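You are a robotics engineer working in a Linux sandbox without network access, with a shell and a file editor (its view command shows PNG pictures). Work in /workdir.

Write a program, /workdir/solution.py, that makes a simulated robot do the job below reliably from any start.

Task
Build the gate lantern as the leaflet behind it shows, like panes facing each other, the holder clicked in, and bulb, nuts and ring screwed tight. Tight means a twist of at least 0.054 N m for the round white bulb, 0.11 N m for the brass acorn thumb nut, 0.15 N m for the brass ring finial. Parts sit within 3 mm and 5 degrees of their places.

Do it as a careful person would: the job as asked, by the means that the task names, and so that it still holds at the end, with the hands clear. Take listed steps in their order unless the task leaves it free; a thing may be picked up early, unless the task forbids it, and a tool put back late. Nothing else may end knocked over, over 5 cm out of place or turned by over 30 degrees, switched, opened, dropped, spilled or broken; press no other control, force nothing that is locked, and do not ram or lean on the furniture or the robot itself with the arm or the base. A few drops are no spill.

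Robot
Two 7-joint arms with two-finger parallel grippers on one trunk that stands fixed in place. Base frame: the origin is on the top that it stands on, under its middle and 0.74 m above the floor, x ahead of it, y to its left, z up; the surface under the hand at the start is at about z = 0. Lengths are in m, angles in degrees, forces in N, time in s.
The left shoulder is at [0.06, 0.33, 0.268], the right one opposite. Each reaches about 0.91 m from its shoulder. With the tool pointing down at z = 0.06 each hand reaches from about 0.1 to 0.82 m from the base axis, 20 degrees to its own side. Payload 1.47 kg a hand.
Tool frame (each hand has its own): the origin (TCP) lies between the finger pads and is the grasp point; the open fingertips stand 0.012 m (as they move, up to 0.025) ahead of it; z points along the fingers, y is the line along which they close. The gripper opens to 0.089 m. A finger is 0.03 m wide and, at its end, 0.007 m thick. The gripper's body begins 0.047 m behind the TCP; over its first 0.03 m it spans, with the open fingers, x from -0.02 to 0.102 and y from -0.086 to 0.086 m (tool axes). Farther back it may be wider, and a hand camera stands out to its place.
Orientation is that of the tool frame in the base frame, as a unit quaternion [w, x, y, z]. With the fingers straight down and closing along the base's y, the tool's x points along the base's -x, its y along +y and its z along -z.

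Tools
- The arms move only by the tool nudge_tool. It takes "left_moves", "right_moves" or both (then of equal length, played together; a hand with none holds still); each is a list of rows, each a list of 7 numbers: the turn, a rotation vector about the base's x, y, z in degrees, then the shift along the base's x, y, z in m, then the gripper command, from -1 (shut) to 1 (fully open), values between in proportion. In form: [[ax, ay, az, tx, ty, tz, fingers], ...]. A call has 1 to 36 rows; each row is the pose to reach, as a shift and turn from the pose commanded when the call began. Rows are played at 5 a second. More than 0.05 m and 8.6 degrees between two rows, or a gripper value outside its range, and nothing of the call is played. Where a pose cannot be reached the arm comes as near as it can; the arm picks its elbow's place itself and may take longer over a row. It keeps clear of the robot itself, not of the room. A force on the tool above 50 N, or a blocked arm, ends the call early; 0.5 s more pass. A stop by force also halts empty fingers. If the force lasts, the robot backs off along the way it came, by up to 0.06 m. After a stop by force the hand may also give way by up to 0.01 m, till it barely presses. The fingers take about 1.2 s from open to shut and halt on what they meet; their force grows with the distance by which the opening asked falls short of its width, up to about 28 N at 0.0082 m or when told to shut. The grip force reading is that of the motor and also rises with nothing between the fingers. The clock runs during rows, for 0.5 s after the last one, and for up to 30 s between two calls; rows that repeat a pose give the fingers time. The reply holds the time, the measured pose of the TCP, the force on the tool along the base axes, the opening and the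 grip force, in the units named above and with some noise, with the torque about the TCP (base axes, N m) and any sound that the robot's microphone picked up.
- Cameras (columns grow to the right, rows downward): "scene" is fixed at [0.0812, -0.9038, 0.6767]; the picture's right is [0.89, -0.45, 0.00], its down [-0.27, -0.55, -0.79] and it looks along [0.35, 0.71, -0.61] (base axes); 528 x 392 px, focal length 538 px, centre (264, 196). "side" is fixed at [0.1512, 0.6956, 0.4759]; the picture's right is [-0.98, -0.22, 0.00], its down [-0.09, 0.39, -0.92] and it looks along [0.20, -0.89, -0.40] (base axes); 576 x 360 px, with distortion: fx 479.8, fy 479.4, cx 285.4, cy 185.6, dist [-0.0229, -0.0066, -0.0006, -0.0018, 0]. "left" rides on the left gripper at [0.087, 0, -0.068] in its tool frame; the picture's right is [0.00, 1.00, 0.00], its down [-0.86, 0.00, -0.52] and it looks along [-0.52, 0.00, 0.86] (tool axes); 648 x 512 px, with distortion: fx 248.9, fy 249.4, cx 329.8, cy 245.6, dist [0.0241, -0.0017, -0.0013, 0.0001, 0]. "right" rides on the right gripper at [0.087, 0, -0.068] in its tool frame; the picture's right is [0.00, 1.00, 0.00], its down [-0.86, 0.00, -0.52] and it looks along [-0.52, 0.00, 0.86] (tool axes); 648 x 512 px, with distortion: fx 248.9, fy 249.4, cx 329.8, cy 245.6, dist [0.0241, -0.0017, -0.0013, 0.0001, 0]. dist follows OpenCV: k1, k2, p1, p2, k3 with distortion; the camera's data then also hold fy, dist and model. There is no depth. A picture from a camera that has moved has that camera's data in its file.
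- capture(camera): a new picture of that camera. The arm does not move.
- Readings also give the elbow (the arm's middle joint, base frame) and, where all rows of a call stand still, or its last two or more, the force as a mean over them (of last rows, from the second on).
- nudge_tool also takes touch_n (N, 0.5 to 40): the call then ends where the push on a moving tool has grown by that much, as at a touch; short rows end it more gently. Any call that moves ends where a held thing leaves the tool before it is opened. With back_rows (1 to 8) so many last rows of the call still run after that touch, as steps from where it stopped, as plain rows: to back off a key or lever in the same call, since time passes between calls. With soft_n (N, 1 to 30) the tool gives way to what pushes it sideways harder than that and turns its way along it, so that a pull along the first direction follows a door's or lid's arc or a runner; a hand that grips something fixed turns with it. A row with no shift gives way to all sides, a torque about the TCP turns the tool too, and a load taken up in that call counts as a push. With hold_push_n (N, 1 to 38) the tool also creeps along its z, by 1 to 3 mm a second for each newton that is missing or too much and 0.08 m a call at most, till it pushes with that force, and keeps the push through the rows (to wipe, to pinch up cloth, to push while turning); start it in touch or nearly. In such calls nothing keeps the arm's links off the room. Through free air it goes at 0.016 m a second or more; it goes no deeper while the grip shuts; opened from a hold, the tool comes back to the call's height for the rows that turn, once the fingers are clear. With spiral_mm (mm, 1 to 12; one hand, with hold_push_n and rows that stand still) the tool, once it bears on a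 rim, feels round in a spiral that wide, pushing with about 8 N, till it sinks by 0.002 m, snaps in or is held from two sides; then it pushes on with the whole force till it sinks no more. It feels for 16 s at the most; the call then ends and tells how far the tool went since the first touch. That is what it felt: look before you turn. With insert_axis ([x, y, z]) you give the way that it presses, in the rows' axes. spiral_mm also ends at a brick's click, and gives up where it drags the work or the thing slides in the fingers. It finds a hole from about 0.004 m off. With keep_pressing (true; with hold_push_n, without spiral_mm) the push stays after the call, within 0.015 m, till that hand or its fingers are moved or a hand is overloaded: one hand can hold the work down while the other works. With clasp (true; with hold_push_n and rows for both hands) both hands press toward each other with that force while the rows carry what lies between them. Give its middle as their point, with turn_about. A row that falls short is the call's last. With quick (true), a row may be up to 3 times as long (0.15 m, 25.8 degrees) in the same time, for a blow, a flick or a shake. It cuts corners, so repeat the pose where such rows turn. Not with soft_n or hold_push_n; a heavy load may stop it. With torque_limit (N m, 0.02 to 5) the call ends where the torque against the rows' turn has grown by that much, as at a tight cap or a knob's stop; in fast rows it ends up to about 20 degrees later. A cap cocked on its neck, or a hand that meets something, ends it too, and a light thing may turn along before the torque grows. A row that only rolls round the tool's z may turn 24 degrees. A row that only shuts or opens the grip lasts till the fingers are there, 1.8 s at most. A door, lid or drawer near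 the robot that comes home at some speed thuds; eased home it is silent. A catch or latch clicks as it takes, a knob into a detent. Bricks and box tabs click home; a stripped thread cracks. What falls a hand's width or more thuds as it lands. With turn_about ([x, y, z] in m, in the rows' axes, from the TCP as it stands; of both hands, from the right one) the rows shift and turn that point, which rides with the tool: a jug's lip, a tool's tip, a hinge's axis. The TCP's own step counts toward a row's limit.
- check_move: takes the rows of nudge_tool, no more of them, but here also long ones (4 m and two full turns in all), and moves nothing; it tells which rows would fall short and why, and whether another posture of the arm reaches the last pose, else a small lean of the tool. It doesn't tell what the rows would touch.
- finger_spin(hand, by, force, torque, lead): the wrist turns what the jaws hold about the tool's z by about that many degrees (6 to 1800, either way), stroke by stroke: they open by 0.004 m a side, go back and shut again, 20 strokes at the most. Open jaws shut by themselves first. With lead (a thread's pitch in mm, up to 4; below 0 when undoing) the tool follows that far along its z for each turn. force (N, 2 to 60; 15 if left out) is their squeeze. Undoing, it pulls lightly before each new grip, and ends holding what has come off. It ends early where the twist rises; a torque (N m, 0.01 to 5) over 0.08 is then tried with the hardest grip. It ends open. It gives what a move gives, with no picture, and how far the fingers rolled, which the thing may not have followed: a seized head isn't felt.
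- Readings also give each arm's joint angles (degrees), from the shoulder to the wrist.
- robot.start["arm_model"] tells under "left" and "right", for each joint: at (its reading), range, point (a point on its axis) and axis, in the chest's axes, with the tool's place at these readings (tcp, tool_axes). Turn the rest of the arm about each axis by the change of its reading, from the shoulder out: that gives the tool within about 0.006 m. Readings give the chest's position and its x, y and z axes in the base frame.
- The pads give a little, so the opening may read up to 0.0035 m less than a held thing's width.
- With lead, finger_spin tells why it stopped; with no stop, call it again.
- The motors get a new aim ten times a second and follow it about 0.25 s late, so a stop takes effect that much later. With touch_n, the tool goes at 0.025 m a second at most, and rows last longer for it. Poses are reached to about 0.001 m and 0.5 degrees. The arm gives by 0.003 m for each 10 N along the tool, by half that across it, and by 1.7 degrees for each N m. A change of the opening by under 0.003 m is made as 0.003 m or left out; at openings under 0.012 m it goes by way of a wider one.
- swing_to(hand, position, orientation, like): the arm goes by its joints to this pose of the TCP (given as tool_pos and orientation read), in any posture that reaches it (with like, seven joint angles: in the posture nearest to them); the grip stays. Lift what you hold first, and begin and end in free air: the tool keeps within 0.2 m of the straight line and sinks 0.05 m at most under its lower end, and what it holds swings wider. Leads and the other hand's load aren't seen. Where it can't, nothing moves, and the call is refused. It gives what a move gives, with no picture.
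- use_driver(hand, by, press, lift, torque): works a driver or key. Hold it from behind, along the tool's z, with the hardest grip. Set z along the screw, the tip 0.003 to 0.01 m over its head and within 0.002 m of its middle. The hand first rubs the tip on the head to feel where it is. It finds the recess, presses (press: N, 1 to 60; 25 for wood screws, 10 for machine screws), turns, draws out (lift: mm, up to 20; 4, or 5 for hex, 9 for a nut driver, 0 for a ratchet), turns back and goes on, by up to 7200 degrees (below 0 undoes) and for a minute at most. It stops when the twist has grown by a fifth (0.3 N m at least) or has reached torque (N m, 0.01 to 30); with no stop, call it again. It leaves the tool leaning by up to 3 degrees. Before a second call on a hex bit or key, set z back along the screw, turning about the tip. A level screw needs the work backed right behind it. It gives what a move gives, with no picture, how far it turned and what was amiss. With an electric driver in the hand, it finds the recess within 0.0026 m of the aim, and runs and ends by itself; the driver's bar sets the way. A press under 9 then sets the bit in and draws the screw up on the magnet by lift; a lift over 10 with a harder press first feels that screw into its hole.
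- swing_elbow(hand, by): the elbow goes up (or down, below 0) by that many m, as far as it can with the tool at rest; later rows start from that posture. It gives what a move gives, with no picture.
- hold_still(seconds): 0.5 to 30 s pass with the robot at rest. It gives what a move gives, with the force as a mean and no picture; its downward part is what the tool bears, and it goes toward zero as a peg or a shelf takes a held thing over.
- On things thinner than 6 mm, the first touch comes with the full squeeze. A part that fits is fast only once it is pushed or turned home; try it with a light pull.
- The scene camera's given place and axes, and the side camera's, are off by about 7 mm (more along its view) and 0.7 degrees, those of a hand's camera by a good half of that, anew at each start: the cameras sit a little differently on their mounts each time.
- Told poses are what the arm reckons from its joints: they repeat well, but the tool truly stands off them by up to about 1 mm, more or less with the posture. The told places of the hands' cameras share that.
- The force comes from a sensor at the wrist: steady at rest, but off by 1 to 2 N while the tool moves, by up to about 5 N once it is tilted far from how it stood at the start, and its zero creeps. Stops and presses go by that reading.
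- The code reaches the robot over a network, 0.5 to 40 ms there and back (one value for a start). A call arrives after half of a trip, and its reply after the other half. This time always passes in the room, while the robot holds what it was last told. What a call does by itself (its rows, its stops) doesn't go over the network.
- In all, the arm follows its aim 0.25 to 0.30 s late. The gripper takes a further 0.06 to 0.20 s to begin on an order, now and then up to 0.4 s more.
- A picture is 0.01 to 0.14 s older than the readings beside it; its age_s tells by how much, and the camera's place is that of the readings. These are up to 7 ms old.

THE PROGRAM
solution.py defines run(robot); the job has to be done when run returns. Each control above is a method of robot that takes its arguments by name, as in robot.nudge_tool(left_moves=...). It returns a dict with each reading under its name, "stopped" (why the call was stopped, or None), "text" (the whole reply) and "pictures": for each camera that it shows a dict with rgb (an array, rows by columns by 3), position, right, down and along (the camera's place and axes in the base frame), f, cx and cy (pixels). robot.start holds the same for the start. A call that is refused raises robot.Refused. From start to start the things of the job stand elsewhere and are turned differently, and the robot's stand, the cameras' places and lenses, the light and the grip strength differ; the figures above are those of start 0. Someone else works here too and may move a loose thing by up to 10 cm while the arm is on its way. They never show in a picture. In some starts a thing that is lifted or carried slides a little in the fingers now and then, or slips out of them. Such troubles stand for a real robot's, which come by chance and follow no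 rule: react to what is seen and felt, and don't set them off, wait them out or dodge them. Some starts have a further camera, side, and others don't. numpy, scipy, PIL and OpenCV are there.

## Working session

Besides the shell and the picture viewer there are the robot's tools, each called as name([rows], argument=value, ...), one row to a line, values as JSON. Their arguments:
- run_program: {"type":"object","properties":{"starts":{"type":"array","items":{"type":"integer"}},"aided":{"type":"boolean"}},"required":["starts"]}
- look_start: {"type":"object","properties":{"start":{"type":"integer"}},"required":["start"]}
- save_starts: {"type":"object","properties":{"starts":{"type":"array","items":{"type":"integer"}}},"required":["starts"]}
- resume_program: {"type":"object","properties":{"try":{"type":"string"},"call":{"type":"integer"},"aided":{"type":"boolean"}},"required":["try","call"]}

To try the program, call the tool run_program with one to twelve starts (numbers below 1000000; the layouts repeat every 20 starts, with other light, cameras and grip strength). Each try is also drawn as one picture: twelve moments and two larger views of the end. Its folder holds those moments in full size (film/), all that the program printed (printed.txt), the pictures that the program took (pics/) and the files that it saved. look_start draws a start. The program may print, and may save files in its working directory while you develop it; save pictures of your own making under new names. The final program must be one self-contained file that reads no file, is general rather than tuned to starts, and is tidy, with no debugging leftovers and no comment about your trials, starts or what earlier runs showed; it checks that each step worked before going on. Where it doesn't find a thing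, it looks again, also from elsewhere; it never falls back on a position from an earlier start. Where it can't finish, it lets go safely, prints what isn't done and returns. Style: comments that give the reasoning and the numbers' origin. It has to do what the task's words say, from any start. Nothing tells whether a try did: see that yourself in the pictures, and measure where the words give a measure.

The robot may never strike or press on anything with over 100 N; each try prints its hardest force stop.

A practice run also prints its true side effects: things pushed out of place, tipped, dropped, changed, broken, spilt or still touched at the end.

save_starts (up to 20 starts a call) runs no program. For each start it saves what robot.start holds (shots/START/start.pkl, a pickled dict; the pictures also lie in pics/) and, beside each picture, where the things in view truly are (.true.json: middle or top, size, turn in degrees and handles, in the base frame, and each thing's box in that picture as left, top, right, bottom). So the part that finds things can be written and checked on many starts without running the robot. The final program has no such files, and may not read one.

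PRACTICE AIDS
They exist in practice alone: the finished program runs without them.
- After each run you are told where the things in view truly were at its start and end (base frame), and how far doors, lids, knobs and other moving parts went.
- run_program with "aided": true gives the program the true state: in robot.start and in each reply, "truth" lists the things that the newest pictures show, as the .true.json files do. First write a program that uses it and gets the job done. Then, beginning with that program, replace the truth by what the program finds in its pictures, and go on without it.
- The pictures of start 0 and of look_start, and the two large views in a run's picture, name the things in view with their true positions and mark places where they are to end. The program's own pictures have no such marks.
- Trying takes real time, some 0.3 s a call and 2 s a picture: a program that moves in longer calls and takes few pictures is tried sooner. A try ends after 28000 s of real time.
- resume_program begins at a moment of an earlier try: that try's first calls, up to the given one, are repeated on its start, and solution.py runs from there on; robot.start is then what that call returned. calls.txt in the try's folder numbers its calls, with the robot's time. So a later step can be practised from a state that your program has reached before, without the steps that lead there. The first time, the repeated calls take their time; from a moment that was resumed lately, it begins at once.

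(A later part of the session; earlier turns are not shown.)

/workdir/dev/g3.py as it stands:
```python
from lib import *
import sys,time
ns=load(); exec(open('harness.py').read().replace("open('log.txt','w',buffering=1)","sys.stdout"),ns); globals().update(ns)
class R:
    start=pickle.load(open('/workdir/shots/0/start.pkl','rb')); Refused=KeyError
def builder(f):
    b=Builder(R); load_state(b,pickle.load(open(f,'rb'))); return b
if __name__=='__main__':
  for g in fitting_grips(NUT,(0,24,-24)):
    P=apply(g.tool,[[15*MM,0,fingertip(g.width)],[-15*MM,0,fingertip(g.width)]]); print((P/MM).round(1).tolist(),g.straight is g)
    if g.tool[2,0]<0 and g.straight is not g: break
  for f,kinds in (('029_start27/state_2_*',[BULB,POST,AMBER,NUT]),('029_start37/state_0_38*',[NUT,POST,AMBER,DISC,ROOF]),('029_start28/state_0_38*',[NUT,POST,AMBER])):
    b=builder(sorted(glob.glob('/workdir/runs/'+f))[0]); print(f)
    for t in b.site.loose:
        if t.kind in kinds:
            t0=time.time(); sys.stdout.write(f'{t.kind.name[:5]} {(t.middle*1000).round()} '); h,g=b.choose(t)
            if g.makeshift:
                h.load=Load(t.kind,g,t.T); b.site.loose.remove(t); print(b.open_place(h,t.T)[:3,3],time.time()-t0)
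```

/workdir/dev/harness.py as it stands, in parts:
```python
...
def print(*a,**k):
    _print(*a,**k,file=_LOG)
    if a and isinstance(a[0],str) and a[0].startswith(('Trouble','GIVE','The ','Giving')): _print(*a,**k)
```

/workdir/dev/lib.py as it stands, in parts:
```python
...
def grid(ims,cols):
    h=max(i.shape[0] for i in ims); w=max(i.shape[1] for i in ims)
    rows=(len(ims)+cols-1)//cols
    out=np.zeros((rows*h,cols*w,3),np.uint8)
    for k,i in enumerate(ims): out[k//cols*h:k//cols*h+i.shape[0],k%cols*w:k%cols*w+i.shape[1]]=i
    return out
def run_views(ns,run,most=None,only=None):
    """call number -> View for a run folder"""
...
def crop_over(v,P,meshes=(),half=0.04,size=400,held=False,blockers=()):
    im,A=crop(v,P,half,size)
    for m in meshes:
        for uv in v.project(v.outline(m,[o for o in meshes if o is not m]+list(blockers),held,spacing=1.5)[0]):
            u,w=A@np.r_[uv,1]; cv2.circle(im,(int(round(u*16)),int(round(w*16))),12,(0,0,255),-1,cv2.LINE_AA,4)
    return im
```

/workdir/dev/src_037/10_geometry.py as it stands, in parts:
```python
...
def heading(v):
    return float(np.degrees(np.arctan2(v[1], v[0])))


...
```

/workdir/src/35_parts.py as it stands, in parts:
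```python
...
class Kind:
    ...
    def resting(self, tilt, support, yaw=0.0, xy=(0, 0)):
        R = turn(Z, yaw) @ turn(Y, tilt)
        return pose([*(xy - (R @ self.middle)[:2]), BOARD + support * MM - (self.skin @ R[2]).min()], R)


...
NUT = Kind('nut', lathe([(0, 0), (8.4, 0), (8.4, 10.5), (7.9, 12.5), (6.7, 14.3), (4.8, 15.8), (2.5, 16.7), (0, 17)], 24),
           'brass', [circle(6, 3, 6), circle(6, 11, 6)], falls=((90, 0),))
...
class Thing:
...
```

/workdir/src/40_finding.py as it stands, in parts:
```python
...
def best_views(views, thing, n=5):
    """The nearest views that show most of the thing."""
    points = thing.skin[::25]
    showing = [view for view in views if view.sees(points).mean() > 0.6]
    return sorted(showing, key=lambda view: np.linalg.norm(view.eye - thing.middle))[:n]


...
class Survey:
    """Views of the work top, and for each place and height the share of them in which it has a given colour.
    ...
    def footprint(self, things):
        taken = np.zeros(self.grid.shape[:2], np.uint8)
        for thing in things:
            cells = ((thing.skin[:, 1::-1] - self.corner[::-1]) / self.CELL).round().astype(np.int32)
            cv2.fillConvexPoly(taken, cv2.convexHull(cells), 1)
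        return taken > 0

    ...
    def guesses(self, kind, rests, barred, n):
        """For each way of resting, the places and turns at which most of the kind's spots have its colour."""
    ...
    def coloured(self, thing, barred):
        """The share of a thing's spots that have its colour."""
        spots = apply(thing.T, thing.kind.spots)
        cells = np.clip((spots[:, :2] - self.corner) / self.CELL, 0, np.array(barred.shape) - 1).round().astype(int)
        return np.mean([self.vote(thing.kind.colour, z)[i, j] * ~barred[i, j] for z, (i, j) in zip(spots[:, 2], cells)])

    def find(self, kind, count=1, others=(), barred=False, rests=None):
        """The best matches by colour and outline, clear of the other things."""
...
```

run_program(starts=[70,75,83,69,92,86,71,77,62,68], aided=true)

```text
start 70: the program ran to its end; ended at 769 s after 382 calls; force stops 0; side effects: none; picture: runs/042_start70/film.png
truly, at the start (base frame, m): silver cone reflector middle [0.335, 0.08, 0.032], turned -90.0 degrees; grooved corner post middle [0.255, 0.155, 0.06], turned -90.0 degrees; amber pane middle [0.255, 0.245, 0.056], turned -90.0 degrees; grooved corner post middle [0.325, 0.155, 0.06], turned -90.0 degrees; opal pane middle [0.325, 0.245, 0.056], turned -90.0 degrees; grooved corner post middle [0.395, 0.155, 0.06], turned -90.0 degrees; amber pane middle [0.395, 0.245, 0.056], turned -90.0 degrees; grooved corner post middle [0.465, 0.155, 0.06], turned -90.0 degrees; opal pane middle [0.465, 0.245, 0.056], turned -90.0 degrees; square top frame middle [0.345, -0.22, 0.031], turned -90.0 degrees; copper lantern roof middle [0.47, -0.22, 0.047], turned -90.0 degrees; black rain disc middle [0.34, -0.345, 0.027], turned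 -90.0 degrees; ivory lamp holder middle [0.253, 0.082, 0.025], turned -179.0 degrees; round white bulb middle [0.415, 0.075, 0.049], turned -90.0 degrees; brass acorn thumb nut middle [0.245, -0.18, 0.021], turned -90.0 degrees; brass acorn thumb nut middle [0.23, -0.222, 0.021], turned -176.0 degrees
truly, at the end (base frame, m): silver cone reflector middle [0.35, -0.055, 0.05], turned -60.0 degrees; grooved corner post middle [0.396, -0.01, 0.078], turned 180.0 degrees; amber pane middle [0.255, 0.245, 0.056], turned -90.0 degrees; grooved corner post middle [0.361, 0.174, 0.021], turned 15.0 degrees; opal pane middle [0.325, 0.29, 0.056], turned -90.0 degrees; grooved corner post middle [0.395, 0.155, 0.06], turned -87.0 degrees; amber pane middle [0.395, 0.245, 0.056], turned -90.0 degrees; grooved corner post middle [0.465, 0.155, 0.06], turned -90.0 degrees; opal pane middle [0.465, 0.245, 0.056], turned -90.0 degrees; square top frame middle [0.345, -0.22, 0.031], turned -90.0 degrees; copper lantern roof middle [0.47, -0.22, 0.047], turned -90.0 degrees; black rain disc middle [0.34, -0.345, 0.027], turned -90.0 degrees; ivory lamp holder middle [0.35, -0.055, 0.053], turned 92.0 degrees; round white bulb middle [0.35, -0.055, 0.094], turned 56.0 degrees; brass acorn thumb nut middle [0.245, -0.18, 0.021], turned -90.0 degrees; brass acorn thumb nut middle [0.23, -0.222, 0.021], turned -176.0 degrees
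Trouble-DROP post tool [0.327 0.152 0.261] foot z 0.164
Trouble: the post slipped out of the fingers.
Trouble: there is no way to take hold of the post.
Trouble: there is no way to take hold of the post.
Trouble: there is no way to take hold of the post.
Trouble: there is no way to take hold of the post.
Trouble: there is no way to take hold of the post.
Trouble: there is no way to take hold of the post.
GIVE UP seven attempts at one step failed

start 75: the program ran to its end; ended at 1580 s after 811 calls; force stops 0; side effects: none; picture: runs/042_start75/film.png
truly, at the start (base frame, m): silver cone reflector middle [0.285, 0.13, 0.032], turned -90.0 degrees; grooved corner post middle [0.205, 0.205, 0.06], turned -90.0 degrees; amber pane middle [0.205, 0.295, 0.056], turned -90.0 degrees; grooved corner post middle [0.275, 0.205, 0.06], turned -90.0 degrees; opal pane middle [0.275, 0.295, 0.056], turned -90.0 degrees; grooved corner post middle [0.345, 0.205, 0.06], turned -90.0 degrees; amber pane middle [0.345, 0.295, 0.056], turned -90.0 degrees; grooved corner post middle [0.415, 0.205, 0.06], turned -90.0 degrees; opal pane middle [0.415, 0.295, 0.056], turned -90.0 degrees; square top frame middle [0.295, -0.17, 0.031], turned -90.0 degrees; copper lantern roof middle [0.42, -0.17, 0.047], turned -90.0 degrees; black rain disc middle [0.29, -0.295, 0.027], turned -90.0 degrees; ivory lamp holder middle [0.205, 0.12, 0.035], turned -90.0 degrees; round white bulb middle [0.365, 0.125, 0.049], turned -90.0 degrees; brass acorn thumb nut middle [0.195, -0.13, 0.021], turned -90.0 degrees; brass acorn thumb nut middle [0.195, -0.185, 0.021], turned -90.0 degrees
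truly, at the end (base frame, m): silver cone reflector middle [0.3, -0.005, 0.05], turned -1.0 degrees; grooved corner post middle [0.347, 0.04, 0.077], turned -89.0 degrees; amber pane middle [0.3, -0.05, 0.08], turned -1.0 degrees; grooved corner post middle [0.345, -0.052, 0.077], turned 179.0 degrees; opal pane middle [0.347, -0.006, 0.08], turned -91.0 degrees; grooved corner post middle [0.254, -0.05, 0.077], turned 178.0 degrees; amber pane middle [0.301, 0.042, 0.08], turned -1.0 degrees; grooved corner post middle [0.255, 0.042, 0.077], turned 180.0 degrees; opal pane middle [0.255, -0.003, 0.08], turned -91.0 degrees; square top frame middle [0.301, -0.005, 0.128], turned -91.0 degrees; copper lantern roof middle [0.301, -0.005, 0.159], turned -92.0 degrees; black rain disc middle [0.301, -0.005, 0.182], turned -46.0 degrees; ivory lamp holder middle [0.3, -0.005, 0.053], turned -64.0 degrees; round white bulb middle [0.3, -0.005, 0.094], turned 39.0 degrees; brass acorn thumb nut middle [0.345, -0.052, 0.14], turned -43.0 degrees; brass acorn thumb nut middle [0.255, 0.042, 0.14], turned 11.0 degrees
Trouble-SLIDE amber pane [ 2.2 -1.1  5.4] tilt 6 foot z 0.164
Trouble-DROP amber pane tool [0.291 0.075 0.249] foot z 0.163
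Trouble: the amber pane slipped out of the fingers.
Trouble-SLIDE amber pane [-0.3  0.6  5. ] tilt 0 foot z 0.164
Trouble: no amber pane is in sight.
The lantern is built.

start 83: the program ran to its end; ended at 1484 s after 745 calls; force stops 0; side effects: none; picture: runs/042_start83/film.png
truly, at the start (base frame, m): silver cone reflector middle [0.487, -0.117, 0.032], turned 151.0 degrees; grooved corner post middle [0.255, 0.055, 0.06], turned -90.0 degrees; amber pane middle [0.255, 0.145, 0.056], turned -90.0 degrees; grooved corner post middle [0.325, 0.055, 0.06], turned -90.0 degrees; opal pane middle [0.325, 0.145, 0.056], turned -90.0 degrees; grooved corner post middle [0.395, 0.055, 0.06], turned -90.0 degrees; amber pane middle [0.395, 0.145, 0.056], turned -90.0 degrees; grooved corner post middle [0.465, 0.055, 0.06], turned -90.0 degrees; opal pane middle [0.465, 0.145, 0.056], turned -90.0 degrees; square top frame middle [0.345, -0.32, 0.031], turned -90.0 degrees; copper lantern roof middle [0.47, -0.32, 0.047], turned -90.0 degrees; black rain disc middle [0.34, -0.445, 0.027], turned -90.0 degrees; ivory lamp holder middle [0.255, -0.03, 0.035], turned -90.0 degrees; round white bulb middle [0.415, -0.025, 0.049], turned -90.0 degrees; brass acorn thumb nut middle [0.237, -0.26, 0.021], turned -147.0 degrees; brass acorn thumb nut middle [0.245, -0.335, 0.021], turned -90.0 degrees
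truly, at the end (base frame, m): silver cone reflector middle [0.348, -0.154, 0.05], turned 47.0 degrees; grooved corner post middle [0.393, -0.108, 0.077], turned -89.0 degrees; amber pane middle [0.347, -0.109, 0.08], turned 1.0 degrees; grooved corner post middle [0.395, -0.2, 0.077], turned -88.0 degrees; opal pane middle [0.394, -0.153, 0.08], turned -89.0 degrees; grooved corner post middle [0.303, -0.201, 0.077], turned -90.0 degrees; amber pane middle [0.349, -0.201, 0.08], turned 1.0 degrees; grooved corner post middle [0.302, -0.109, 0.077], turned -178.0 degrees; opal pane middle [0.303, -0.155, 0.08], turned -89.0 degrees; square top frame middle [0.348, -0.154, 0.128], turned -90.0 degrees; copper lantern roof middle [0.348, -0.154, 0.159], turned -1.0 degrees; black rain disc middle [0.349, -0.154, 0.182], turned -65.0 degrees; ivory lamp holder middle [0.348, -0.154, 0.053], turned -91.0 degrees; round white bulb middle [0.348, -0.154, 0.094], turned 79.0 degrees; brass acorn thumb nut middle [0.395, -0.2, 0.14], turned -30.0 degrees; brass acorn thumb nut middle [0.301, -0.109, 0.14], turned 20.0 degrees
Trouble-SLIDE opal pane [-0.4  0.1  2.9] tilt 0 foot z 0.164
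Trouble: there is no way to take hold of the ring finial.
Trouble-DROP ring finial tool [ 0.35  -0.034  0.264] foot z 0.218
Trouble: the ring finial slipped out of the fingers.
The lantern is built.

start 69: the program ran to its end; ended at 1174 s after 575 calls; force stops 0; side effects: none; picture: runs/042_start69/film.png
truly, at the start (base frame, m): silver cone reflector middle [0.347, 0.06, 0.032], turned -76.0 degrees; grooved corner post middle [0.255, 0.155, 0.06], turned -90.0 degrees; amber pane middle [0.255, 0.245, 0.056], turned -90.0 degrees; grooved corner post middle [0.325, 0.155, 0.06], turned -90.0 degrees; opal pane middle [0.325, 0.245, 0.056], turned -90.0 degrees; grooved corner post middle [0.395, 0.155, 0.06], turned -90.0 degrees; amber pane middle [0.395, 0.245, 0.056], turned -90.0 degrees; grooved corner post middle [0.465, 0.155, 0.06], turned -90.0 degrees; opal pane middle [0.465, 0.245, 0.056], turned -90.0 degrees; square top frame middle [0.345, -0.22, 0.031], turned -90.0 degrees; copper lantern roof middle [0.47, -0.22, 0.047], turned -90.0 degrees; black rain disc middle [0.34, -0.345, 0.027], turned -90.0 degrees; ivory lamp holder middle [0.255, 0.07, 0.035], turned -90.0 degrees; round white bulb middle [0.415, 0.075, 0.049], turned -90.0 degrees; brass acorn thumb nut middle [0.245, -0.18, 0.021], turned -90.0 degrees; brass acorn thumb nut middle [0.245, -0.235, 0.021], turned -90.0 degrees
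truly, at the end (base frame, m): silver cone reflector middle [0.351, -0.054, 0.05], turned -61.0 degrees; grooved corner post middle [0.397, -0.008, 0.077], turned 179.0 degrees; amber pane middle [0.35, -0.008, 0.08], turned 0.0 degrees; grooved corner post middle [0.396, -0.1, 0.077], turned -91.0 degrees; opal pane middle [0.396, -0.053, 0.08], turned -90.0 degrees; grooved corner post middle [0.304, -0.1, 0.077], turned -180.0 degrees; amber pane middle [0.35, -0.101, 0.08], turned 0.0 degrees; grooved corner post middle [0.304, -0.008, 0.077], turned -180.0 degrees; opal pane middle [0.304, -0.054, 0.08], turned -90.0 degrees; square top frame middle [0.351, -0.055, 0.128], turned -90.0 degrees; copper lantern roof middle [0.351, -0.055, 0.159], turned -92.0 degrees; black rain disc middle [0.351, -0.055, 0.182], turned -61.0 degrees; ivory lamp holder middle [0.35, -0.054, 0.053], turned -91.0 degrees; round white bulb middle [0.35, -0.054, 0.094], turned 38.0 degrees; brass acorn thumb nut middle [0.396, -0.008, 0.14], turned -38.0 degrees; brass acorn thumb nut middle [0.304, -0.1, 0.14], turned 38.0 degrees
The lantern is built.

start 92: the program ran to its end; ended at 1537 s after 757 calls; force stops 0; side effects: none; picture: runs/042_start92/film.png
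truly, at the start (base frame, m): silver cone reflector middle [0.423, -0.066, 0.032], turned -79.0 degrees; grooved corner post middle [0.205, 0.105, 0.06], turned -90.0 degrees; amber pane middle [0.205, 0.195, 0.056], turned -90.0 degrees; grooved corner post middle [0.275, 0.105, 0.06], turned -90.0 degrees; opal pane middle [0.275, 0.195, 0.056], turned -90.0 degrees; grooved corner post middle [0.345, 0.105, 0.06], turned -90.0 degrees; amber pane middle [0.345, 0.195, 0.056], turned -90.0 degrees; grooved corner post middle [0.415, 0.105, 0.06], turned -90.0 degrees; opal pane middle [0.415, 0.195, 0.056], turned -90.0 degrees; square top frame middle [0.295, -0.27, 0.031], turned -90.0 degrees; copper lantern roof middle [0.42, -0.27, 0.047], turned -90.0 degrees; black rain disc middle [0.29, -0.395, 0.027], turned -90.0 degrees; ivory lamp holder middle [0.222, 0.026, 0.025], turned 175.0 degrees; round white bulb middle [0.365, 0.025, 0.049], turned -90.0 degrees; brass acorn thumb nut middle [0.195, -0.23, 0.021], turned -90.0 degrees; brass acorn thumb nut middle [0.195, -0.285, 0.021], turned -90.0 degrees
truly, at the end (base frame, m): silver cone reflector middle [0.3, -0.104, 0.05], turned -170.0 degrees; grooved corner post middle [0.346, -0.059, 0.077], turned -88.0 degrees; amber pane middle [0.301, -0.058, 0.08], turned -1.0 degrees; grooved corner post middle [0.346, -0.151, 0.077], turned 178.0 degrees; opal pane middle [0.347, -0.105, 0.08], turned -90.0 degrees; grooved corner post middle [0.253, -0.151, 0.077], turned 179.0 degrees; amber pane middle [0.299, -0.151, 0.08], turned 0.0 degrees; grooved corner post middle [0.254, -0.058, 0.077], turned -180.0 degrees; opal pane middle [0.254, -0.104, 0.08], turned -91.0 degrees; square top frame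 middle [0.3, -0.104, 0.128], turned 179.0 degrees; copper lantern roof middle [0.3, -0.104, 0.159], turned -92.0 degrees; black rain disc middle [0.3, -0.103, 0.182], turned -61.0 degrees; ivory lamp holder middle [0.3, -0.105, 0.053], turned 98.0 degrees; round white bulb middle [0.3, -0.105, 0.094], turned 66.0 degrees; brass acorn thumb nut middle [0.346, -0.059, 0.14], turned 67.0 degrees; brass acorn thumb nut middle [0.346, -0.151, 0.14], turned 66.0 degrees
Trouble-SLIDE reflector [ 1.  -0.5  4.3] tilt 1 foot z 0.164
Trouble: the post is not seen in its place.
Trouble: the nut is not where it was.
Trouble-DROP ring finial tool [0.442 0.045 0.236] foot z 0.19
Trouble: the ring finial slipped out of the fingers.
The lantern is built.

start 86: the program ran to its end; ended at 1307 s after 648 calls; force stops 0; side effects: none; picture: runs/042_start86/film.png
truly, at the start (base frame, m): silver cone reflector middle [0.347, 0.015, 0.032], turned 178.0 degrees; grooved corner post middle [0.255, 0.105, 0.06], turned -90.0 degrees; amber pane middle [0.255, 0.195, 0.056], turned -90.0 degrees; grooved corner post middle [0.325, 0.105, 0.06], turned -90.0 degrees; opal pane middle [0.325, 0.195, 0.056], turned -90.0 degrees; grooved corner post middle [0.395, 0.105, 0.06], turned -90.0 degrees; amber pane middle [0.395, 0.195, 0.056], turned -90.0 degrees; grooved corner post middle [0.465, 0.105, 0.06], turned -90.0 degrees; opal pane middle [0.465, 0.195, 0.056], turned -90.0 degrees; square top frame middle [0.345, -0.27, 0.031], turned -90.0 degrees; copper lantern roof middle [0.47, -0.27, 0.047], turned -90.0 degrees; black rain disc middle [0.34, -0.395, 0.027], turned -90.0 degrees; ivory lamp holder middle [0.241, 0.013, 0.025], turned 148.0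 degrees; round white bulb middle [0.408, -0.013, 0.028], turned -133.0 degrees; brass acorn thumb nut middle [0.245, -0.23, 0.021], turned -90.0 degrees; brass acorn thumb nut middle [0.245, -0.285, 0.021], turned -90.0 degrees
truly, at the end (base frame, m): silver cone reflector middle [0.351, -0.103, 0.05], turned -152.0 degrees; grooved corner post middle [0.396, -0.057, 0.077], turned -90.0 degrees; amber pane middle [0.35, -0.057, 0.08], turned 0.0 degrees; grooved corner post middle [0.397, -0.149, 0.077], turned -88.0 degrees; opal pane middle [0.396, -0.102, 0.08], turned -90.0 degrees; grooved corner post middle [0.304, -0.149, 0.077], turned 179.0 degrees; amber pane middle [0.351, -0.15, 0.08], turned 0.0 degrees; grooved corner post middle [0.304, -0.057, 0.077], turned -180.0 degrees; opal pane middle [0.305, -0.103, 0.08], turned -90.0 degrees; square top frame middle [0.351, -0.103, 0.128], turned 0.0 degrees; copper lantern roof middle [0.351, -0.103, 0.159], turned -91.0 degrees; black rain disc middle [0.352, -0.103, 0.182], turned -59.0 degrees; ivory lamp holder middle [0.351, -0.103, 0.053], turned 83.0 degrees; round white bulb middle [0.351, -0.103, 0.094], turned 51.0 degrees; brass acorn thumb nut middle [0.305, -0.057, 0.14], turned 84.0 degrees; brass acorn thumb nut middle [0.305, -0.149, 0.14], turned 71.0 degrees
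Trouble: the fingers did not get round the bulb.
The lantern is built.

start 71: the program ran to its end; ended at 1465 s after 719 calls; force stops 0; side effects: none; picture: runs/042_start71/film.png
truly, at the start (base frame, m): silver cone reflector middle [0.48, -0.087, 0.032], turned -130.0 degrees; grooved corner post middle [0.255, 0.155, 0.06], turned -90.0 degrees; amber pane middle [0.255, 0.245, 0.056], turned -90.0 degrees; grooved corner post middle [0.325, 0.155, 0.06], turned -90.0 degrees; opal pane middle [0.325, 0.245, 0.056], turned -90.0 degrees; grooved corner post middle [0.395, 0.155, 0.06], turned -90.0 degrees; amber pane middle [0.395, 0.245, 0.056], turned -90.0 degrees; grooved corner post middle [0.465, 0.155, 0.06], turned -90.0 degrees; opal pane middle [0.465, 0.245, 0.056], turned -90.0 degrees; square top frame middle [0.345, -0.22, 0.031], turned -90.0 degrees; copper lantern roof middle [0.47, -0.22, 0.047], turned -90.0 degrees; black rain disc middle [0.34, -0.345, 0.027], turned -90.0 degrees; ivory lamp holder middle [0.27, 0.058, 0.025], turned 178.0 degrees; round white bulb middle [0.42, 0.04, 0.028], turned 21.0 degrees; brass acorn thumb nut middle [0.245, -0.18, 0.021], turned -90.0 degrees; brass acorn thumb nut middle [0.245, -0.235, 0.021], turned -90.0 degrees
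truly, at the end (base frame, m): silver cone reflector middle [0.34, -0.052, 0.05], turned -109.0 degrees; grooved corner post middle [0.382, -0.001, 0.077], turned -175.0 degrees; amber pane middle [0.336, -0.006, 0.08], turned 5.0 degrees; grooved corner post middle [0.391, -0.093, 0.077], turned -84.0 degrees; opal pane middle [0.387, -0.047, 0.08], turned -84.0 degrees; grooved corner post middle [0.298, -0.102, 0.077], turned -175.0 degrees; amber pane middle [0.345, -0.098, 0.08], turned 6.0 degrees; grooved corner post middle [0.29, -0.01, 0.077], turned -174.0 degrees; opal pane middle [0.294, -0.057, 0.08], turned -85.0 degrees; square top frame middle [0.342, -0.052, 0.128], turned -175.0 degrees; copper lantern roof middle [0.342, -0.052, 0.159], turned -86.0 degrees; black rain disc middle [0.342, -0.052, 0.182], turned -56.0 degrees; ivory lamp holder middle [0.341, -0.052, 0.053], turned 117.0 degrees; round white bulb middle [0.341, -0.052, 0.094], turned -92.0 degrees; brass acorn thumb nut middle [0.391, -0.093, 0.14], turned 17.0 degrees; brass acorn thumb nut middle [0.299, -0.102, 0.14], turned 78.0 degrees
Trouble-SLIDE nut [ 4.7  0.5 -1.4] tilt 0 foot z 0.152
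Trouble: the base is not where it was.
The lantern is built.

start 77: the program ran to its end; ended at 1383 s after 674 calls; force stops 0; side effects: none; picture: runs/042_start77/film.png
truly, at the start (base frame, m): silver cone reflector middle [0.285, -0.02, 0.032], turned -90.0 degrees; grooved corner post middle [0.205, 0.055, 0.06], turned -90.0 degrees; amber pane middle [0.205, 0.145, 0.056], turned -90.0 degrees; grooved corner post middle [0.275, 0.055, 0.06], turned -90.0 degrees; opal pane middle [0.275, 0.145, 0.056], turned -90.0 degrees; grooved corner post middle [0.345, 0.055, 0.06], turned -90.0 degrees; amber pane middle [0.345, 0.145, 0.056], turned -90.0 degrees; grooved corner post middle [0.415, 0.055, 0.06], turned -90.0 degrees; opal pane middle [0.415, 0.145, 0.056], turned -90.0 degrees; square top frame middle [0.295, -0.32, 0.031], turned -90.0 degrees; copper lantern roof middle [0.42, -0.32, 0.047], turned -90.0 degrees; black rain disc middle [0.29, -0.445, 0.027], turned -90.0 degrees; ivory lamp holder middle [0.221, -0.05, 0.025], turned 169.0 degrees; round white bulb middle [0.365, -0.025, 0.049], turned -90.0 degrees; brass acorn thumb nut middle [0.195, -0.28, 0.021], turned -90.0 degrees; brass acorn thumb nut middle [0.195, -0.335, 0.021], turned -90.0 degrees
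truly, at the end (base frame, m): silver cone reflector middle [0.299, -0.153, 0.05], turned -120.0 degrees; grooved corner post middle [0.346, -0.108, 0.077], turned -91.0 degrees; amber pane middle [0.3, -0.108, 0.08], turned 0.0 degrees; grooved corner post middle [0.345, -0.2, 0.077], turned -90.0 degrees; opal pane middle [0.345, -0.155, 0.08], turned -91.0 degrees; grooved corner post middle [0.253, -0.199, 0.077], turned 180.0 degrees; amber pane middle [0.3, -0.2, 0.08], turned -1.0 degrees; grooved corner post middle [0.254, -0.107, 0.077], turned 180.0 degrees; opal pane middle [0.254, -0.154, 0.08], turned -90.0 degrees; square top frame middle [0.299, -0.153, 0.128], turned 0.0 degrees; copper lantern roof middle [0.299, -0.153, 0.159], turned -1.0 degrees; black rain disc middle [0.3, -0.153, 0.182], turned -60.0 degrees; ivory lamp holder middle [0.3, -0.154, 0.053], turned 75.0 degrees; round white bulb middle [0.299, -0.154, 0.094], turned 74.0 degrees; brass acorn thumb nut middle [0.345, -0.2, 0.14], turned 30.0 degrees; brass acorn thumb nut middle [0.346, -0.108, 0.14], turned 31.0 degrees
Trouble-DROP ring finial tool [ 0.447 -0.518  0.076] foot z 0.057
Trouble: the ring finial slipped out of the fingers.
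The lantern is built.

start 62: the program ran to its end; ended at 1327 s after 681 calls; force stops 0; side effects: none; picture: runs/042_start62/film.png
truly, at the start (base frame, m): silver cone reflector middle [0.285, -0.02, 0.032], turned -90.0 degrees; grooved corner post middle [0.205, 0.055, 0.06], turned -90.0 degrees; amber pane middle [0.205, 0.145, 0.056], turned -90.0 degrees; grooved corner post middle [0.275, 0.055, 0.06], turned -90.0 degrees; opal pane middle [0.275, 0.145, 0.056], turned -90.0 degrees; grooved corner post middle [0.345, 0.055, 0.06], turned -90.0 degrees; amber pane middle [0.345, 0.145, 0.056], turned -90.0 degrees; grooved corner post middle [0.415, 0.055, 0.06], turned -90.0 degrees; opal pane middle [0.415, 0.145, 0.056], turned -90.0 degrees; square top frame middle [0.295, -0.32, 0.031], turned -90.0 degrees; copper lantern roof middle [0.42, -0.32, 0.047], turned -90.0 degrees; black rain disc middle [0.29, -0.445, 0.027], turned -90.0 degrees; ivory lamp holder middle [0.205, -0.03, 0.035], turned -90.0 degrees; round white bulb middle [0.365, -0.025, 0.049], turned -90.0 degrees; brass acorn thumb nut middle [0.195, -0.28, 0.021], turned -90.0 degrees; brass acorn thumb nut middle [0.195, -0.335, 0.021], turned -90.0 degrees
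truly, at the end (base frame, m): silver cone reflector middle [0.301, -0.155, 0.05], turned -120.0 degrees; grooved corner post middle [0.348, -0.109, 0.077], turned -91.0 degrees; amber pane middle [0.301, -0.108, 0.08], turned 0.0 degrees; grooved corner post middle [0.348, -0.201, 0.077], turned -91.0 degrees; opal pane middle [0.348, -0.154, 0.08], turned -90.0 degrees; grooved corner post middle [0.255, -0.201, 0.077], turned 178.0 degrees; amber pane middle [0.301, -0.202, 0.08], turned 0.0 degrees; grooved corner post middle [0.256, -0.108, 0.077], turned 180.0 degrees; opal pane middle [0.256, -0.154, 0.08], turned -89.0 degrees; square top frame middle [0.302, -0.155, 0.128], turned -90.0 degrees; copper lantern roof middle [0.421, -0.32, 0.047], turned -90.0 degrees; black rain disc middle [0.291, -0.445, 0.027], turned -90.0 degrees; ivory lamp holder middle [0.302, -0.155, 0.053], turned -91.0 degrees; round white bulb middle [0.301, -0.155, 0.094], turned 74.0 degrees; brass acorn thumb nut middle [0.206, -0.218, 0.021], turned 170.0 degrees; brass acorn thumb nut middle [0.348, -0.201, 0.14], turned 59.0 degrees
Trouble-DROP nut tool [ 0.202 -0.277  0.204] foot z 0.173
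Trouble: the nut slipped out of the fingers.
Trouble: no nut is in sight.
Trouble: no nut is in sight.
Trouble: no nut is in sight.
Trouble: no nut is in sight.
Trouble: no nut is in sight.
Trouble: no nut is in sight.
Trouble: no nut is in sight.
GIVE UP seven attempts at one step failed

start 68: the program ran to its end; ended at 1230 s after 600 calls; force stops 0; side effects: none; picture: runs/042_start68/film.png
truly, at the start (base frame, m): silver cone reflector middle [0.441, 0.152, 0.032], turned -13.0 degrees; grooved corner post middle [0.205, 0.255, 0.06], turned -90.0 degrees; amber pane middle [0.205, 0.345, 0.056], turned -90.0 degrees; grooved corner post middle [0.275, 0.255, 0.06], turned -90.0 degrees; opal pane middle [0.275, 0.345, 0.056], turned -90.0 degrees; grooved corner post middle [0.345, 0.255, 0.06], turned -90.0 degrees; amber pane middle [0.345, 0.345, 0.056], turned -90.0 degrees; grooved corner post middle [0.415, 0.255, 0.06], turned -90.0 degrees; opal pane middle [0.415, 0.345, 0.056], turned -90.0 degrees; square top frame middle [0.295, -0.12, 0.031], turned -90.0 degrees; copper lantern roof middle [0.42, -0.12, 0.047], turned -90.0 degrees; black rain disc middle [0.29, -0.245, 0.027], turned -90.0 degrees; ivory lamp holder middle [0.205, 0.17, 0.035], turned -90.0 degrees; round white bulb middle [0.365, 0.175, 0.049], turned -90.0 degrees; brass acorn thumb nut middle [0.195, -0.08, 0.021], turned -90.0 degrees; brass acorn thumb nut middle [0.195, -0.135, 0.021], turned -90.0 degrees
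truly, at the end (base frame, m): silver cone reflector middle [0.301, 0.045, 0.05], turned -43.0 degrees; grooved corner post middle [0.347, 0.09, 0.077], turned -89.0 degrees; grooved corner post middle [0.347, -0.001, 0.077], turned -179.0 degrees; opal pane middle [0.255, 0.046, 0.08], turned -90.0 degrees; grooved corner post middle [0.254, -0.001, 0.077], turned 179.0 degrees; amber pane middle [0.3, -0.001, 0.08], turned 180.0 degrees; grooved corner post middle [0.255, 0.091, 0.077], turned 179.0 degrees; opal pane middle [0.346, 0.044, 0.08], turned 90.0 degrees; square top frame middle [0.3, 0.044, 0.128], turned 180.0 degrees; copper lantern roof middle [0.3, 0.044, 0.159], turned -91.0 degrees; black rain disc middle [0.3, 0.044, 0.182], turned -45.0 degrees; ivory lamp holder middle [0.3, 0.045, 0.053], turned -46.0 degrees; round white bulb middle [0.3, 0.045, 0.094], turned 28.0 degrees; brass acorn thumb nut middle [0.254, -0.001, 0.14], turned 21.0 degrees; brass acorn thumb nut middle [0.346, -0.001, 0.14], turned 39.0 degrees; brass acorn thumb nut middle [0.346, 0.091, 0.14], turned 30.0 degrees
The lantern is built.
```

```bash
cd /workdir; cat dev/show.py; python dev/show.py 042_start70 "Trouble|stock|FELL|grip|STATE|on guide" 260 | tail -32 | cut -c1-330; python dev/show.py 042_start62 "Trouble|stock|FELL|STATE|on guide" 260 | tail -22 | cut -c1-300
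```

```text
import sys,re
pat=sys.argv[2] if len(sys.argv)>2 else '.'
import os
f=f'/workdir/runs/{sys.argv[1]}/log.txt'
for l in open(f if os.path.exists(f) else f.replace('log.txt','printed.txt')):
    if not re.search(pat,l): continue
    l=re.sub(r"\('(\w{4})', ([0-9.]+), (-?[0-9.]+), (\d+), ([0-9.]+)\)",r'\1:\2/\3/\4',l.rstrip()).replace('acor:0.14/74.0/0, ','').replace("'torque_limit'",'TL')
    print(l[:int(sys.argv[3]) if len(sys.argv)>3 else 170])
  grip left 6.0 3.0 0.0  32 12 [ 0.  0. 97.] [-0.  0. -1.] [1. 0. 0.]
  grip left 6.0 3.0 0.0  33 12 [ 0.  0. 97.] [-0.  0. -1.] [1. 0. 0.]
Trouble-DROP post tool [0.327 0.152 0.261] foot z 0.164
Trouble: the post slipped out of the fingers.
    FELL [([0.396, -0.01, 0.078], 180.0, 0), ([0.361, 0.174, 0.021], 15.0, 90), ([0.395, 0.155, 0.06], -87.0, 0), ([0.465, 0.155, 0.06], -90.0, 0)]
    FELL [([0.396, -0.01, 0.078], 180.0, 0), ([0.361, 0.174, 0.021], 15.0, 90), ([0.395, 0.155, 0.06], -87.0, 0), ([0.465, 0.155, 0.06], -90.0, 0)]
    FELL [([0.396, -0.01, 0.078], 180.0, 0), ([0.361, 0.174, 0.021], 15.0, 90), ([0.395, 0.155, 0.06], -87.0, 0), ([0.465, 0.155, 0.06], -90.0, 0)]
    FELL [([0.396, -0.01, 0.078], 180.0, 0), ([0.361, 0.174, 0.021], 15.0, 90), ([0.395, 0.155, 0.06], -87.0, 0), ([0.465, 0.155, 0.06], -90.0, 0)]
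  on guide post [-0.1 -8.3 19. ] 0.7 0.09
  stock [('top ', 0.78), ('roof', 0.63), ('rain', 0.76), ('ambe', 0.76), ('ambe', 0.73), ('opal', 0.79), ('ring', 0.56, 'lying'), ('nut', 0.75), ('nut', 0.75), ('nut', 0.74), ('nut', 0.69), ('post', 0.67), ('post', 0.64), ('post', 0.63, 'lying'), ('opal', 0.72
STATE 4_208 at call 208
Trouble: there is no way to take hold of the post.
  on guide post [-0.3 -8.3 18.5] 0.8 0.1
  stock [('top ', 0.78), ('roof', 0.62), ('rain', 0.76), ('ambe', 0.76), ('ambe', 0.72), ('opal', 0.8), ('ring', 0.54, 'lying'), ('nut', 0.73), ('nut', 0.77), ('nut', 0.71), ('nut', 0.7), ('opal', 0.73), ('post', 0.68), ('post', 0.65), ('post', 0.62, 'lying')]
STATE 4_242 at call 242
Trouble: there is no way to take hold of the post.
  on guide post [-1.1 -8.4 18. ] 5.3 0.09
  stock [('top ', 0.77), ('roof', 0.62), ('rain', 0.76), ('ambe', 0.76), ('ambe', 0.72), ('opal', 0.79), ('ring', 0.51, 'lying'), ('nut', 0.74), ('nut', 0.77), ('nut', 0.71), ('nut', 0.67), ('opal', 0.72), ('post', 0.67), ('post', 0.63, 'lying'), ('post', 0.61
STATE 4_276 at call 276
Trouble: there is no way to take hold of the post.
  on guide post [-0.1 -8.  19. ] 0.4 0.09
  stock [('top ', 0.77), ('roof', 0.62), ('rain', 0.75), ('ambe', 0.75), ('ambe', 0.72), ('opal', 0.79), ('ring', 0.52, 'lying'), ('nut', 0.75), ('nut', 0.77), ('nut', 0.74), ('nut', 0.7), ('opal', 0.73), ('post', 0.69), ('post', 0.63), ('post', 0.62, 'lying')
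STATE 4_310 at call 310
Trouble: there is no way to take hold of the post.
  on guide post [-0.3 -8.3 18.3] 1.3 0.08
  stock [('top ', 0.77), ('roof', 0.63), ('rain', 0.77), ('ambe', 0.76), ('ambe', 0.72), ('opal', 0.8), ('ring', 0.53, 'lying'), ('nut', 0.75), ('nut', 0.77), ('nut', 0.74), ('nut', 0.69), ('opal', 0.73), ('post', 0.67), ('post', 0.64), ('post', 0.62, 'lying')
STATE 4_344 at call 344
Trouble: there is no way to take hold of the post.
  on guide post [-0.2 -8.4 14. ] 0.8 0.08
  stock [('top ', 0.77), ('roof', 0.62), ('rain', 0.76), ('ambe', 0.75), ('ambe', 0.72), ('opal', 0.78), ('ring', 0.55, 'lying'), ('nut', 0.75), ('nut', 0.77), ('nut', 0.72), ('nut', 0.67), ('opal', 0.73), ('post', 0.66), ('post', 0.64), ('post', 0.62, 'lying'
STATE 4_378 at call 378
Trouble: there is no way to take hold of the post.
STATE 15_497 at call 497
Trouble: no nut is in sight.
  on guide nut [ 4.7 -1.8  8.4] 0.9 0.11
  stock [('roof', 0.52), ('rain', 0.72), ('ring', 0.47, 'lying')]
STATE 15_533 at call 533
Trouble: no nut is in sight.
  on guide nut [-4.1  1.1 -0.2] 1.1 0.11
  stock [('roof', 0.52), ('rain', 0.73), ('ring', 0.48, 'lying')]
STATE 15_569 at call 569
Trouble: no nut is in sight.
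  on guide nut [ 4.6 -2.2  6.9] 2.5 0.11
  stock [('roof', 0.51), ('rain', 0.73), ('ring', 0.48, 'lying')]
STATE 15_605 at call 605
Trouble: no nut is in sight.
  on guide nut [ 4.5 -2.   6.3] 1.5 0.12
  stock [('roof', 0.52), ('rain', 0.72), ('ring', 0.47, 'lying')]
STATE 15_641 at call 641
Trouble: no nut is in sight.
  on guide nut [ 4.7 -2.1  6.8] 2.5 0.12
  stock [('roof', 0.52), ('rain', 0.73), ('ring', 0.47, 'lying')]
STATE 15_677 at call 677
Trouble: no nut is in sight.
```

View /workdir/runs/042_start70/film.png

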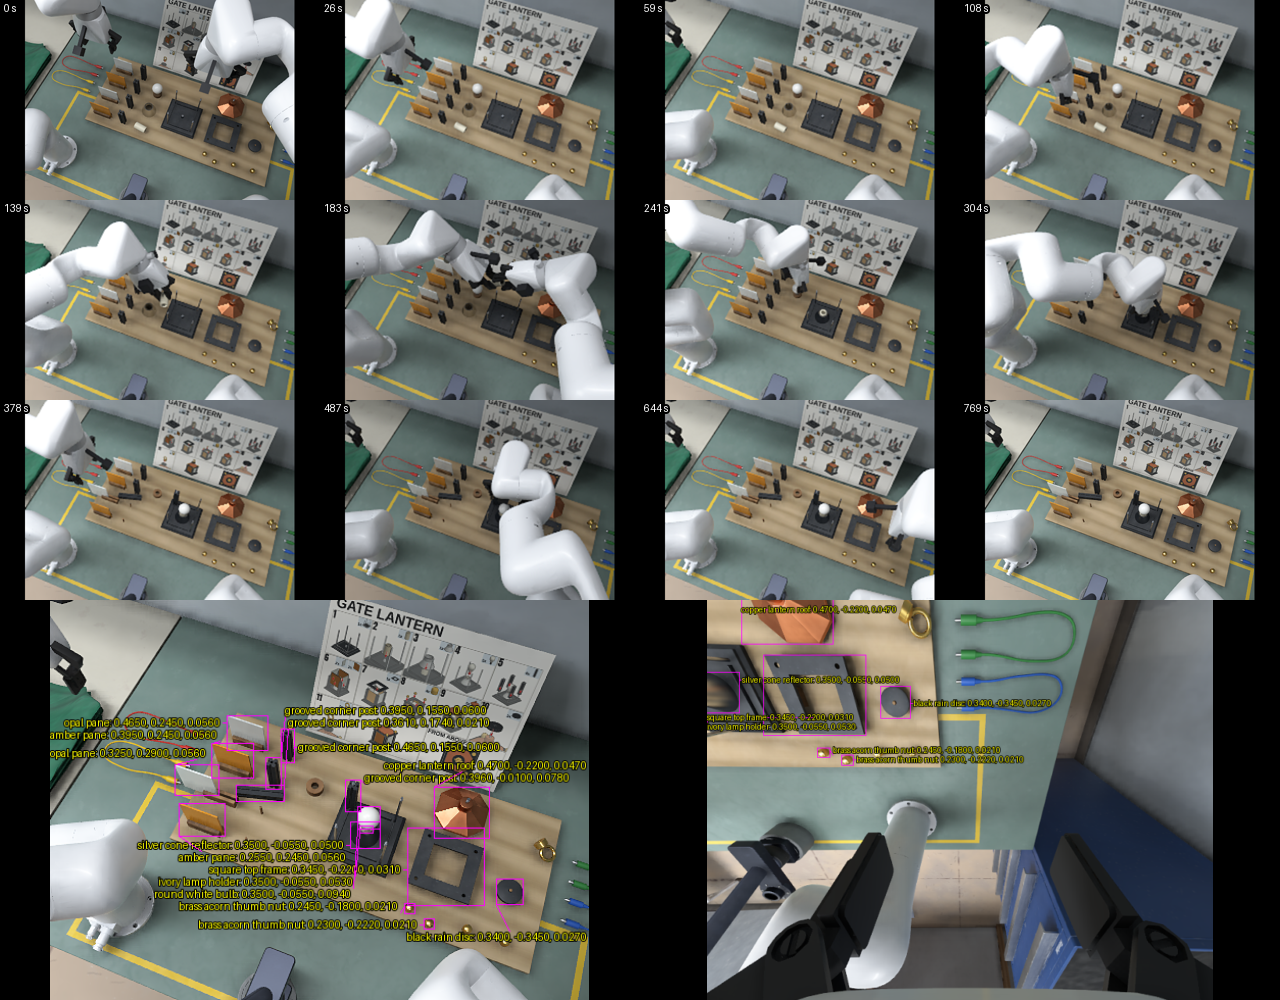

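```bash
cd /workdir && python dev/show.py 042_start62 "Trouble|stock|FELL|STATE|on guide" 300 | head -32 | tail -20 | cut -c1-300; cd dev; cat > n1.py <<'EOF'
from g3 import *
run='042_start62'; b=builder(f'/workdir/runs/{run}/state_15_533.pkl'); s=b.site
views=list(run_views(ns,run,only=set(range(498,534))).values()); print(len(views))
P=np.array([0.206,-0.218,0.021]); th=Thing(NUT,NUT.resting(90,0,170,P[:2])); vs=best_views(views,th,6)
cv2.imwrite('/workdir/v/n1.png',grid([crop_over(v,P,[],half=0.04,size=300) for v in vs],6))
S=Survey(views,s.on_leaflet); barred=S.footprint([s.lantern]+s.loose)
for g in S.guesses(NUT,NUT.rests+NUT.falls,barred,8): print('guess',(g.middle*1000).round(),g.upright,round(heading(g.T[:3,2])),round(float(g.merit),2))
for m in S.find(NUT,1,[s.lantern]+s.loose,False,NUT.rests+NUT.falls): print('match',(m.middle*1000).round(),m.upright,round(heading(m.T[:3,2])),round(float(m.merit),2),round(S.coloured(m,barred),2))
EOF
PYTHONPATH=.:$PYTHONPATH python n1.py
```

```text
STATE 11_255 at call 255
STATE 12_272 at call 272
STATE 13_320 at call 320
Trouble-DROP nut tool [ 0.202 -0.277  0.204] foot z 0.173
Trouble: the nut slipped out of the fingers.
    FELL [([0.206, -0.219, 0.021], 170.0, 90), ([0.195, -0.335, 0.021], -90.0, 0)]
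    FELL [([0.206, -0.219, 0.021], 170.0, 90), ([0.195, -0.335, 0.021], -90.0, 0)]
    FELL [([0.206, -0.219, 0.021], 170.0, 90), ([0.195, -0.335, 0.021], -90.0, 0)]
    FELL [([0.206, -0.219, 0.021], 170.0, 90), ([0.195, -0.335, 0.021], -90.0, 0)]
  on guide nut [-0.6  6.6  0. ] 2.2 0.16
  stock [('roof', 0.53), ('rain', 0.71), ('ring', 0.48, 'lying'), ('nut', 0.66), ('nut', 0.58)]
STATE 13_364 at call 364
STATE 14_411 at call 411
STATE 15_461 at call 461
Trouble: no nut is in sight.
  on guide nut [ 7.2  0.5 -1. ] 0.3 0.14
  stock [('roof', 0.51), ('rain', 0.72), ('ring', 0.45, 'lying')]
STATE 15_497 at call 497
Trouble: no nut is in sight.
  on guide nut [ 4.7 -1.8  8.4] 0.9 0.11
14
guess [280. 260.  20.] True 0 0.9
guess [320. 258.  20.] True 0 0.68
guess [ 270. -530.   20.] True 0 0.54
guess [ 268. -586.   20.] True 0 0.52
guess [142. 282.  20.] True 0 0.47
guess [ 206. -220.   20.] True 0 0.47
guess [222. 288.  20.] True 0 0.43
guess [238. 288.  20.] True 0 0.42
guess [278. 260.  20.] False 165 0.94
guess [322. 258.  20.] False -150 0.72
guess [140. 286.  20.] False 90 0.57
guess [ 270. -524.   20.] False 150 0.56
guess [ 270. -584.   20.] False -30 0.55
guess [ 206. -220.   20.] False 15 0.52
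guess [226. 286.  20.] False -60 0.48
guess [328. 320.  20.] False -15 0.38
match [276. 257.  20.] False -179 0.24 0.93
match [279. 258.  21.] True 125 0.23 0.89
match [ 206. -220.   21.] True -155 0.26 0.47
match [ 208. -220.   20.] False -5 0.27 0.48
match [315. 258.  20.] False 176 0.16 0.37
```

View /workdir/v/n1.png

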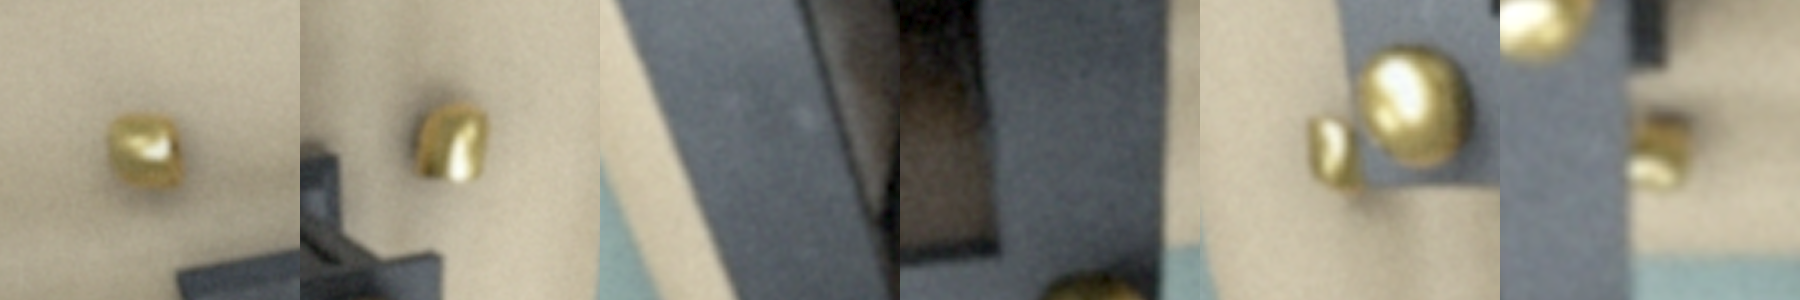

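```bash
cd /workdir && python dev/show.py 042_start75 "Trouble|stock|FELL|STATE|on guide|grip|seen|offered" 330 | sed -n '/STATE 7_/,/STATE 9_/p' | cut -c1-330; echo; python dev/show.py 042_start83 "Trouble|stock|FELL|STATE|on guide|grip|seen|offered|load|CONF" 330 | sed -n '/STATE 18_/,$p' | cut -c1-250
```

```text
STATE 7_187 at call 187
  grip left 6.0 3.0 0.32  -75 12 [-0.  -1.6 85.7] [-0.    0.28 -0.96] [-0.   -0.96 -0.28]
  seen [ 0.3  0.5 -0. ] [ 0.  -0.   0.2] 0.74
  grip left 6.0 3.0 0.32  -75 12 [-0.  -1.6 85.7] [-0.    0.28 -0.96] [-0.   -0.96 -0.28]
Trouble-SLIDE amber pane [ 2.2 -1.1  5.4] tilt 6 foot z 0.164
Trouble-DROP amber pane tool [0.291 0.075 0.249] foot z 0.163
Trouble: the amber pane slipped out of the fingers.
    FELL [([0.331, 0.074, 0.05], 13.0, 32), ([0.345, 0.295, 0.056], -90.0, 0)]
    FELL [([0.331, 0.074, 0.05], 13.0, 32), ([0.345, 0.295, 0.056], -90.0, 0)]
    FELL [([0.331, 0.074, 0.05], 13.0, 32), ([0.345, 0.295, 0.056], -90.0, 0)]
    FELL [([0.331, 0.074, 0.05], 13.0, 32), ([0.345, 0.295, 0.056], -90.0, 0)]
  on guide amber pane [ 9.3 -7.4  3.8] 4.0 0.17
  stock [('top ', 0.76), ('roof', 0.65), ('rain', 0.8), ('opal', 0.68), ('opal', 0.71), ('ring', 0.57, 'lying'), ('nut', 0.7), ('nut', 0.75), ('nut', 0.74), ('nut', 0.67), ('ambe', 0.7)]
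STATE 7_230 at call 230
  grip left 6.0 3.0 0.09  -83 12 [ 0.   0.  82.5] [ 0.  0. -1.] [-0. -1.  0.]
  seen [ 0.1 -0.  -0. ] [0.  0.  0.2] 0.8
  grip left 6.0 3.0 0.09  -83 12 [ 0.   0.  82.5] [ 0.  0. -1.] [-0. -1.  0.]
Trouble-SLIDE amber pane [-0.3  0.6  5. ] tilt 0 foot z 0.164
STATE 8_255 at call 255
Trouble: no amber pane is in sight.
  on guide amber pane [ 8.2  0.7 18.5] 4.3 0.11
  stock [('top ', 0.76), ('roof', 0.64), ('rain', 0.78), ('opal', 0.68), ('opal', 0.7), ('ring', 0.58, 'lying'), ('nut', 0.71), ('nut', 0.72), ('nut', 0.7), ('nut', 0.68), ('ambe', 0.49, 'lying')]
STATE 8_290 at call 290
  grip left 6.0 3.0 0.77  141 10 [-10.2  -0.   37.7] [ 0.07 -0.49 -0.87] [-0.42 -0.   -0.91]
  seen [-0.9 -0.  -0.2] [ 1.3  0.1 -0.1] 0.81
  grip left 6.0 3.0 0.77  140 10 [-10.3   0.   37.5] [ 0.07 -0.49 -0.87] [-0.4   0.   -0.92]
  offered [-0.7  1.6 -0.5] [ 0.  -0.4  0.2] [0.75745964]
STATE 9_319 at call 319

STATE 18_547 at call 547
Trouble: there is no way to take hold of the ring finial.
  on guide ring finial [4.9 6.5 6.6] 1.2 0.07
  stock [('ring', 0.47, 'lying')]
STATE 18_585 at call 585
  grip right 6.0 0.5 0.0  12 4 [-19.6  -3.3  -7.4] [ 0.05  0.2  -0.98] [-0.21 -0.04  0.98]
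  seen [1.2 0.6 3.1] [-1.3  4.3 -0.4] 0.69
  grip right 6.0 2.7 0.0  10 12 [-21.   -4.4 -12.3] [ 0.05  0.19 -0.98] [-0.28 -0.06  0.96]
  load [0.08 0.24 0.31] [-0.06 -0.51  0.31] [0.74 0.76] 0 1
  offered [ 0.9  0.  -2.4] [ 2.7  1.8 -0. ] [0.58895363]
  grip left 6.0 3.0 0.0  0 12 [ 0.   0.  45.7] [ 0.  0. -1.] [-0. -1.  0.]
  seen [ 0.8 -0.7  0. ] [-0.  -0.   0.3] 0.48
  grip left 6.0 3.0 0.0  0 12 [ 0.   0.  45.7] [ 0. -0. -1.] [-0. -1.  0.]
Trouble-DROP ring finial tool [ 0.35  -0.034  0.264] foot z 0.218
Trouble: the ring finial slipped out of the fingers.
    FELL []
    FELL []
    FELL []
    FELL []
  on guide ring finial [4.5 7.2 6.7] 170.3 0.06
  stock [('ring', 0.63, 'lying')]
STATE 18_654 at call 654
  grip left 6.0 3.0 0.21  -101 12 [-17.4  -0.5  -7.1] [ 0.  0. -1.] [ 0.23  0.01 -0.97]
  seen [-0.8 -1.4  1.4] [ 5.8  5.5 -0.9] 0.61
  grip left 6.0 3.0 0.2  -100 12 [-17.    1.7  -8.1] [-0. -0. -1.] [ 0.28 -0.03 -0.96]
  load [0.82 0.13 0.14] [ 0.08 -0.82  0.29] [0.64 0.68] -2 2
  offered [-2.  -0.2 -0.2] [-0.2  0.4  0.6] [0.70009759]
  grip left 6.0 3.0 0.08  -81 12 [ 0.   0.  45.7] [ 0.  0. -1.] [-0. -1.  0.]
  seen [ 1.6 -1.2 -0. ] [-0.  -0.  -2.1] 0.56
  grip left 6.0 3.0 0.09  -83 12 [ 0.   0.  45.7] [ 0. -0. -1.] [-0. -1.  0.]
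  load [ 0.1   0.14 -0.01] [0.14 0.37 0.34] [0.68 0.68] 0 0
  CONFIRM ring finial [ 0.4  0.6 -0.3] 0.7 0.67
```

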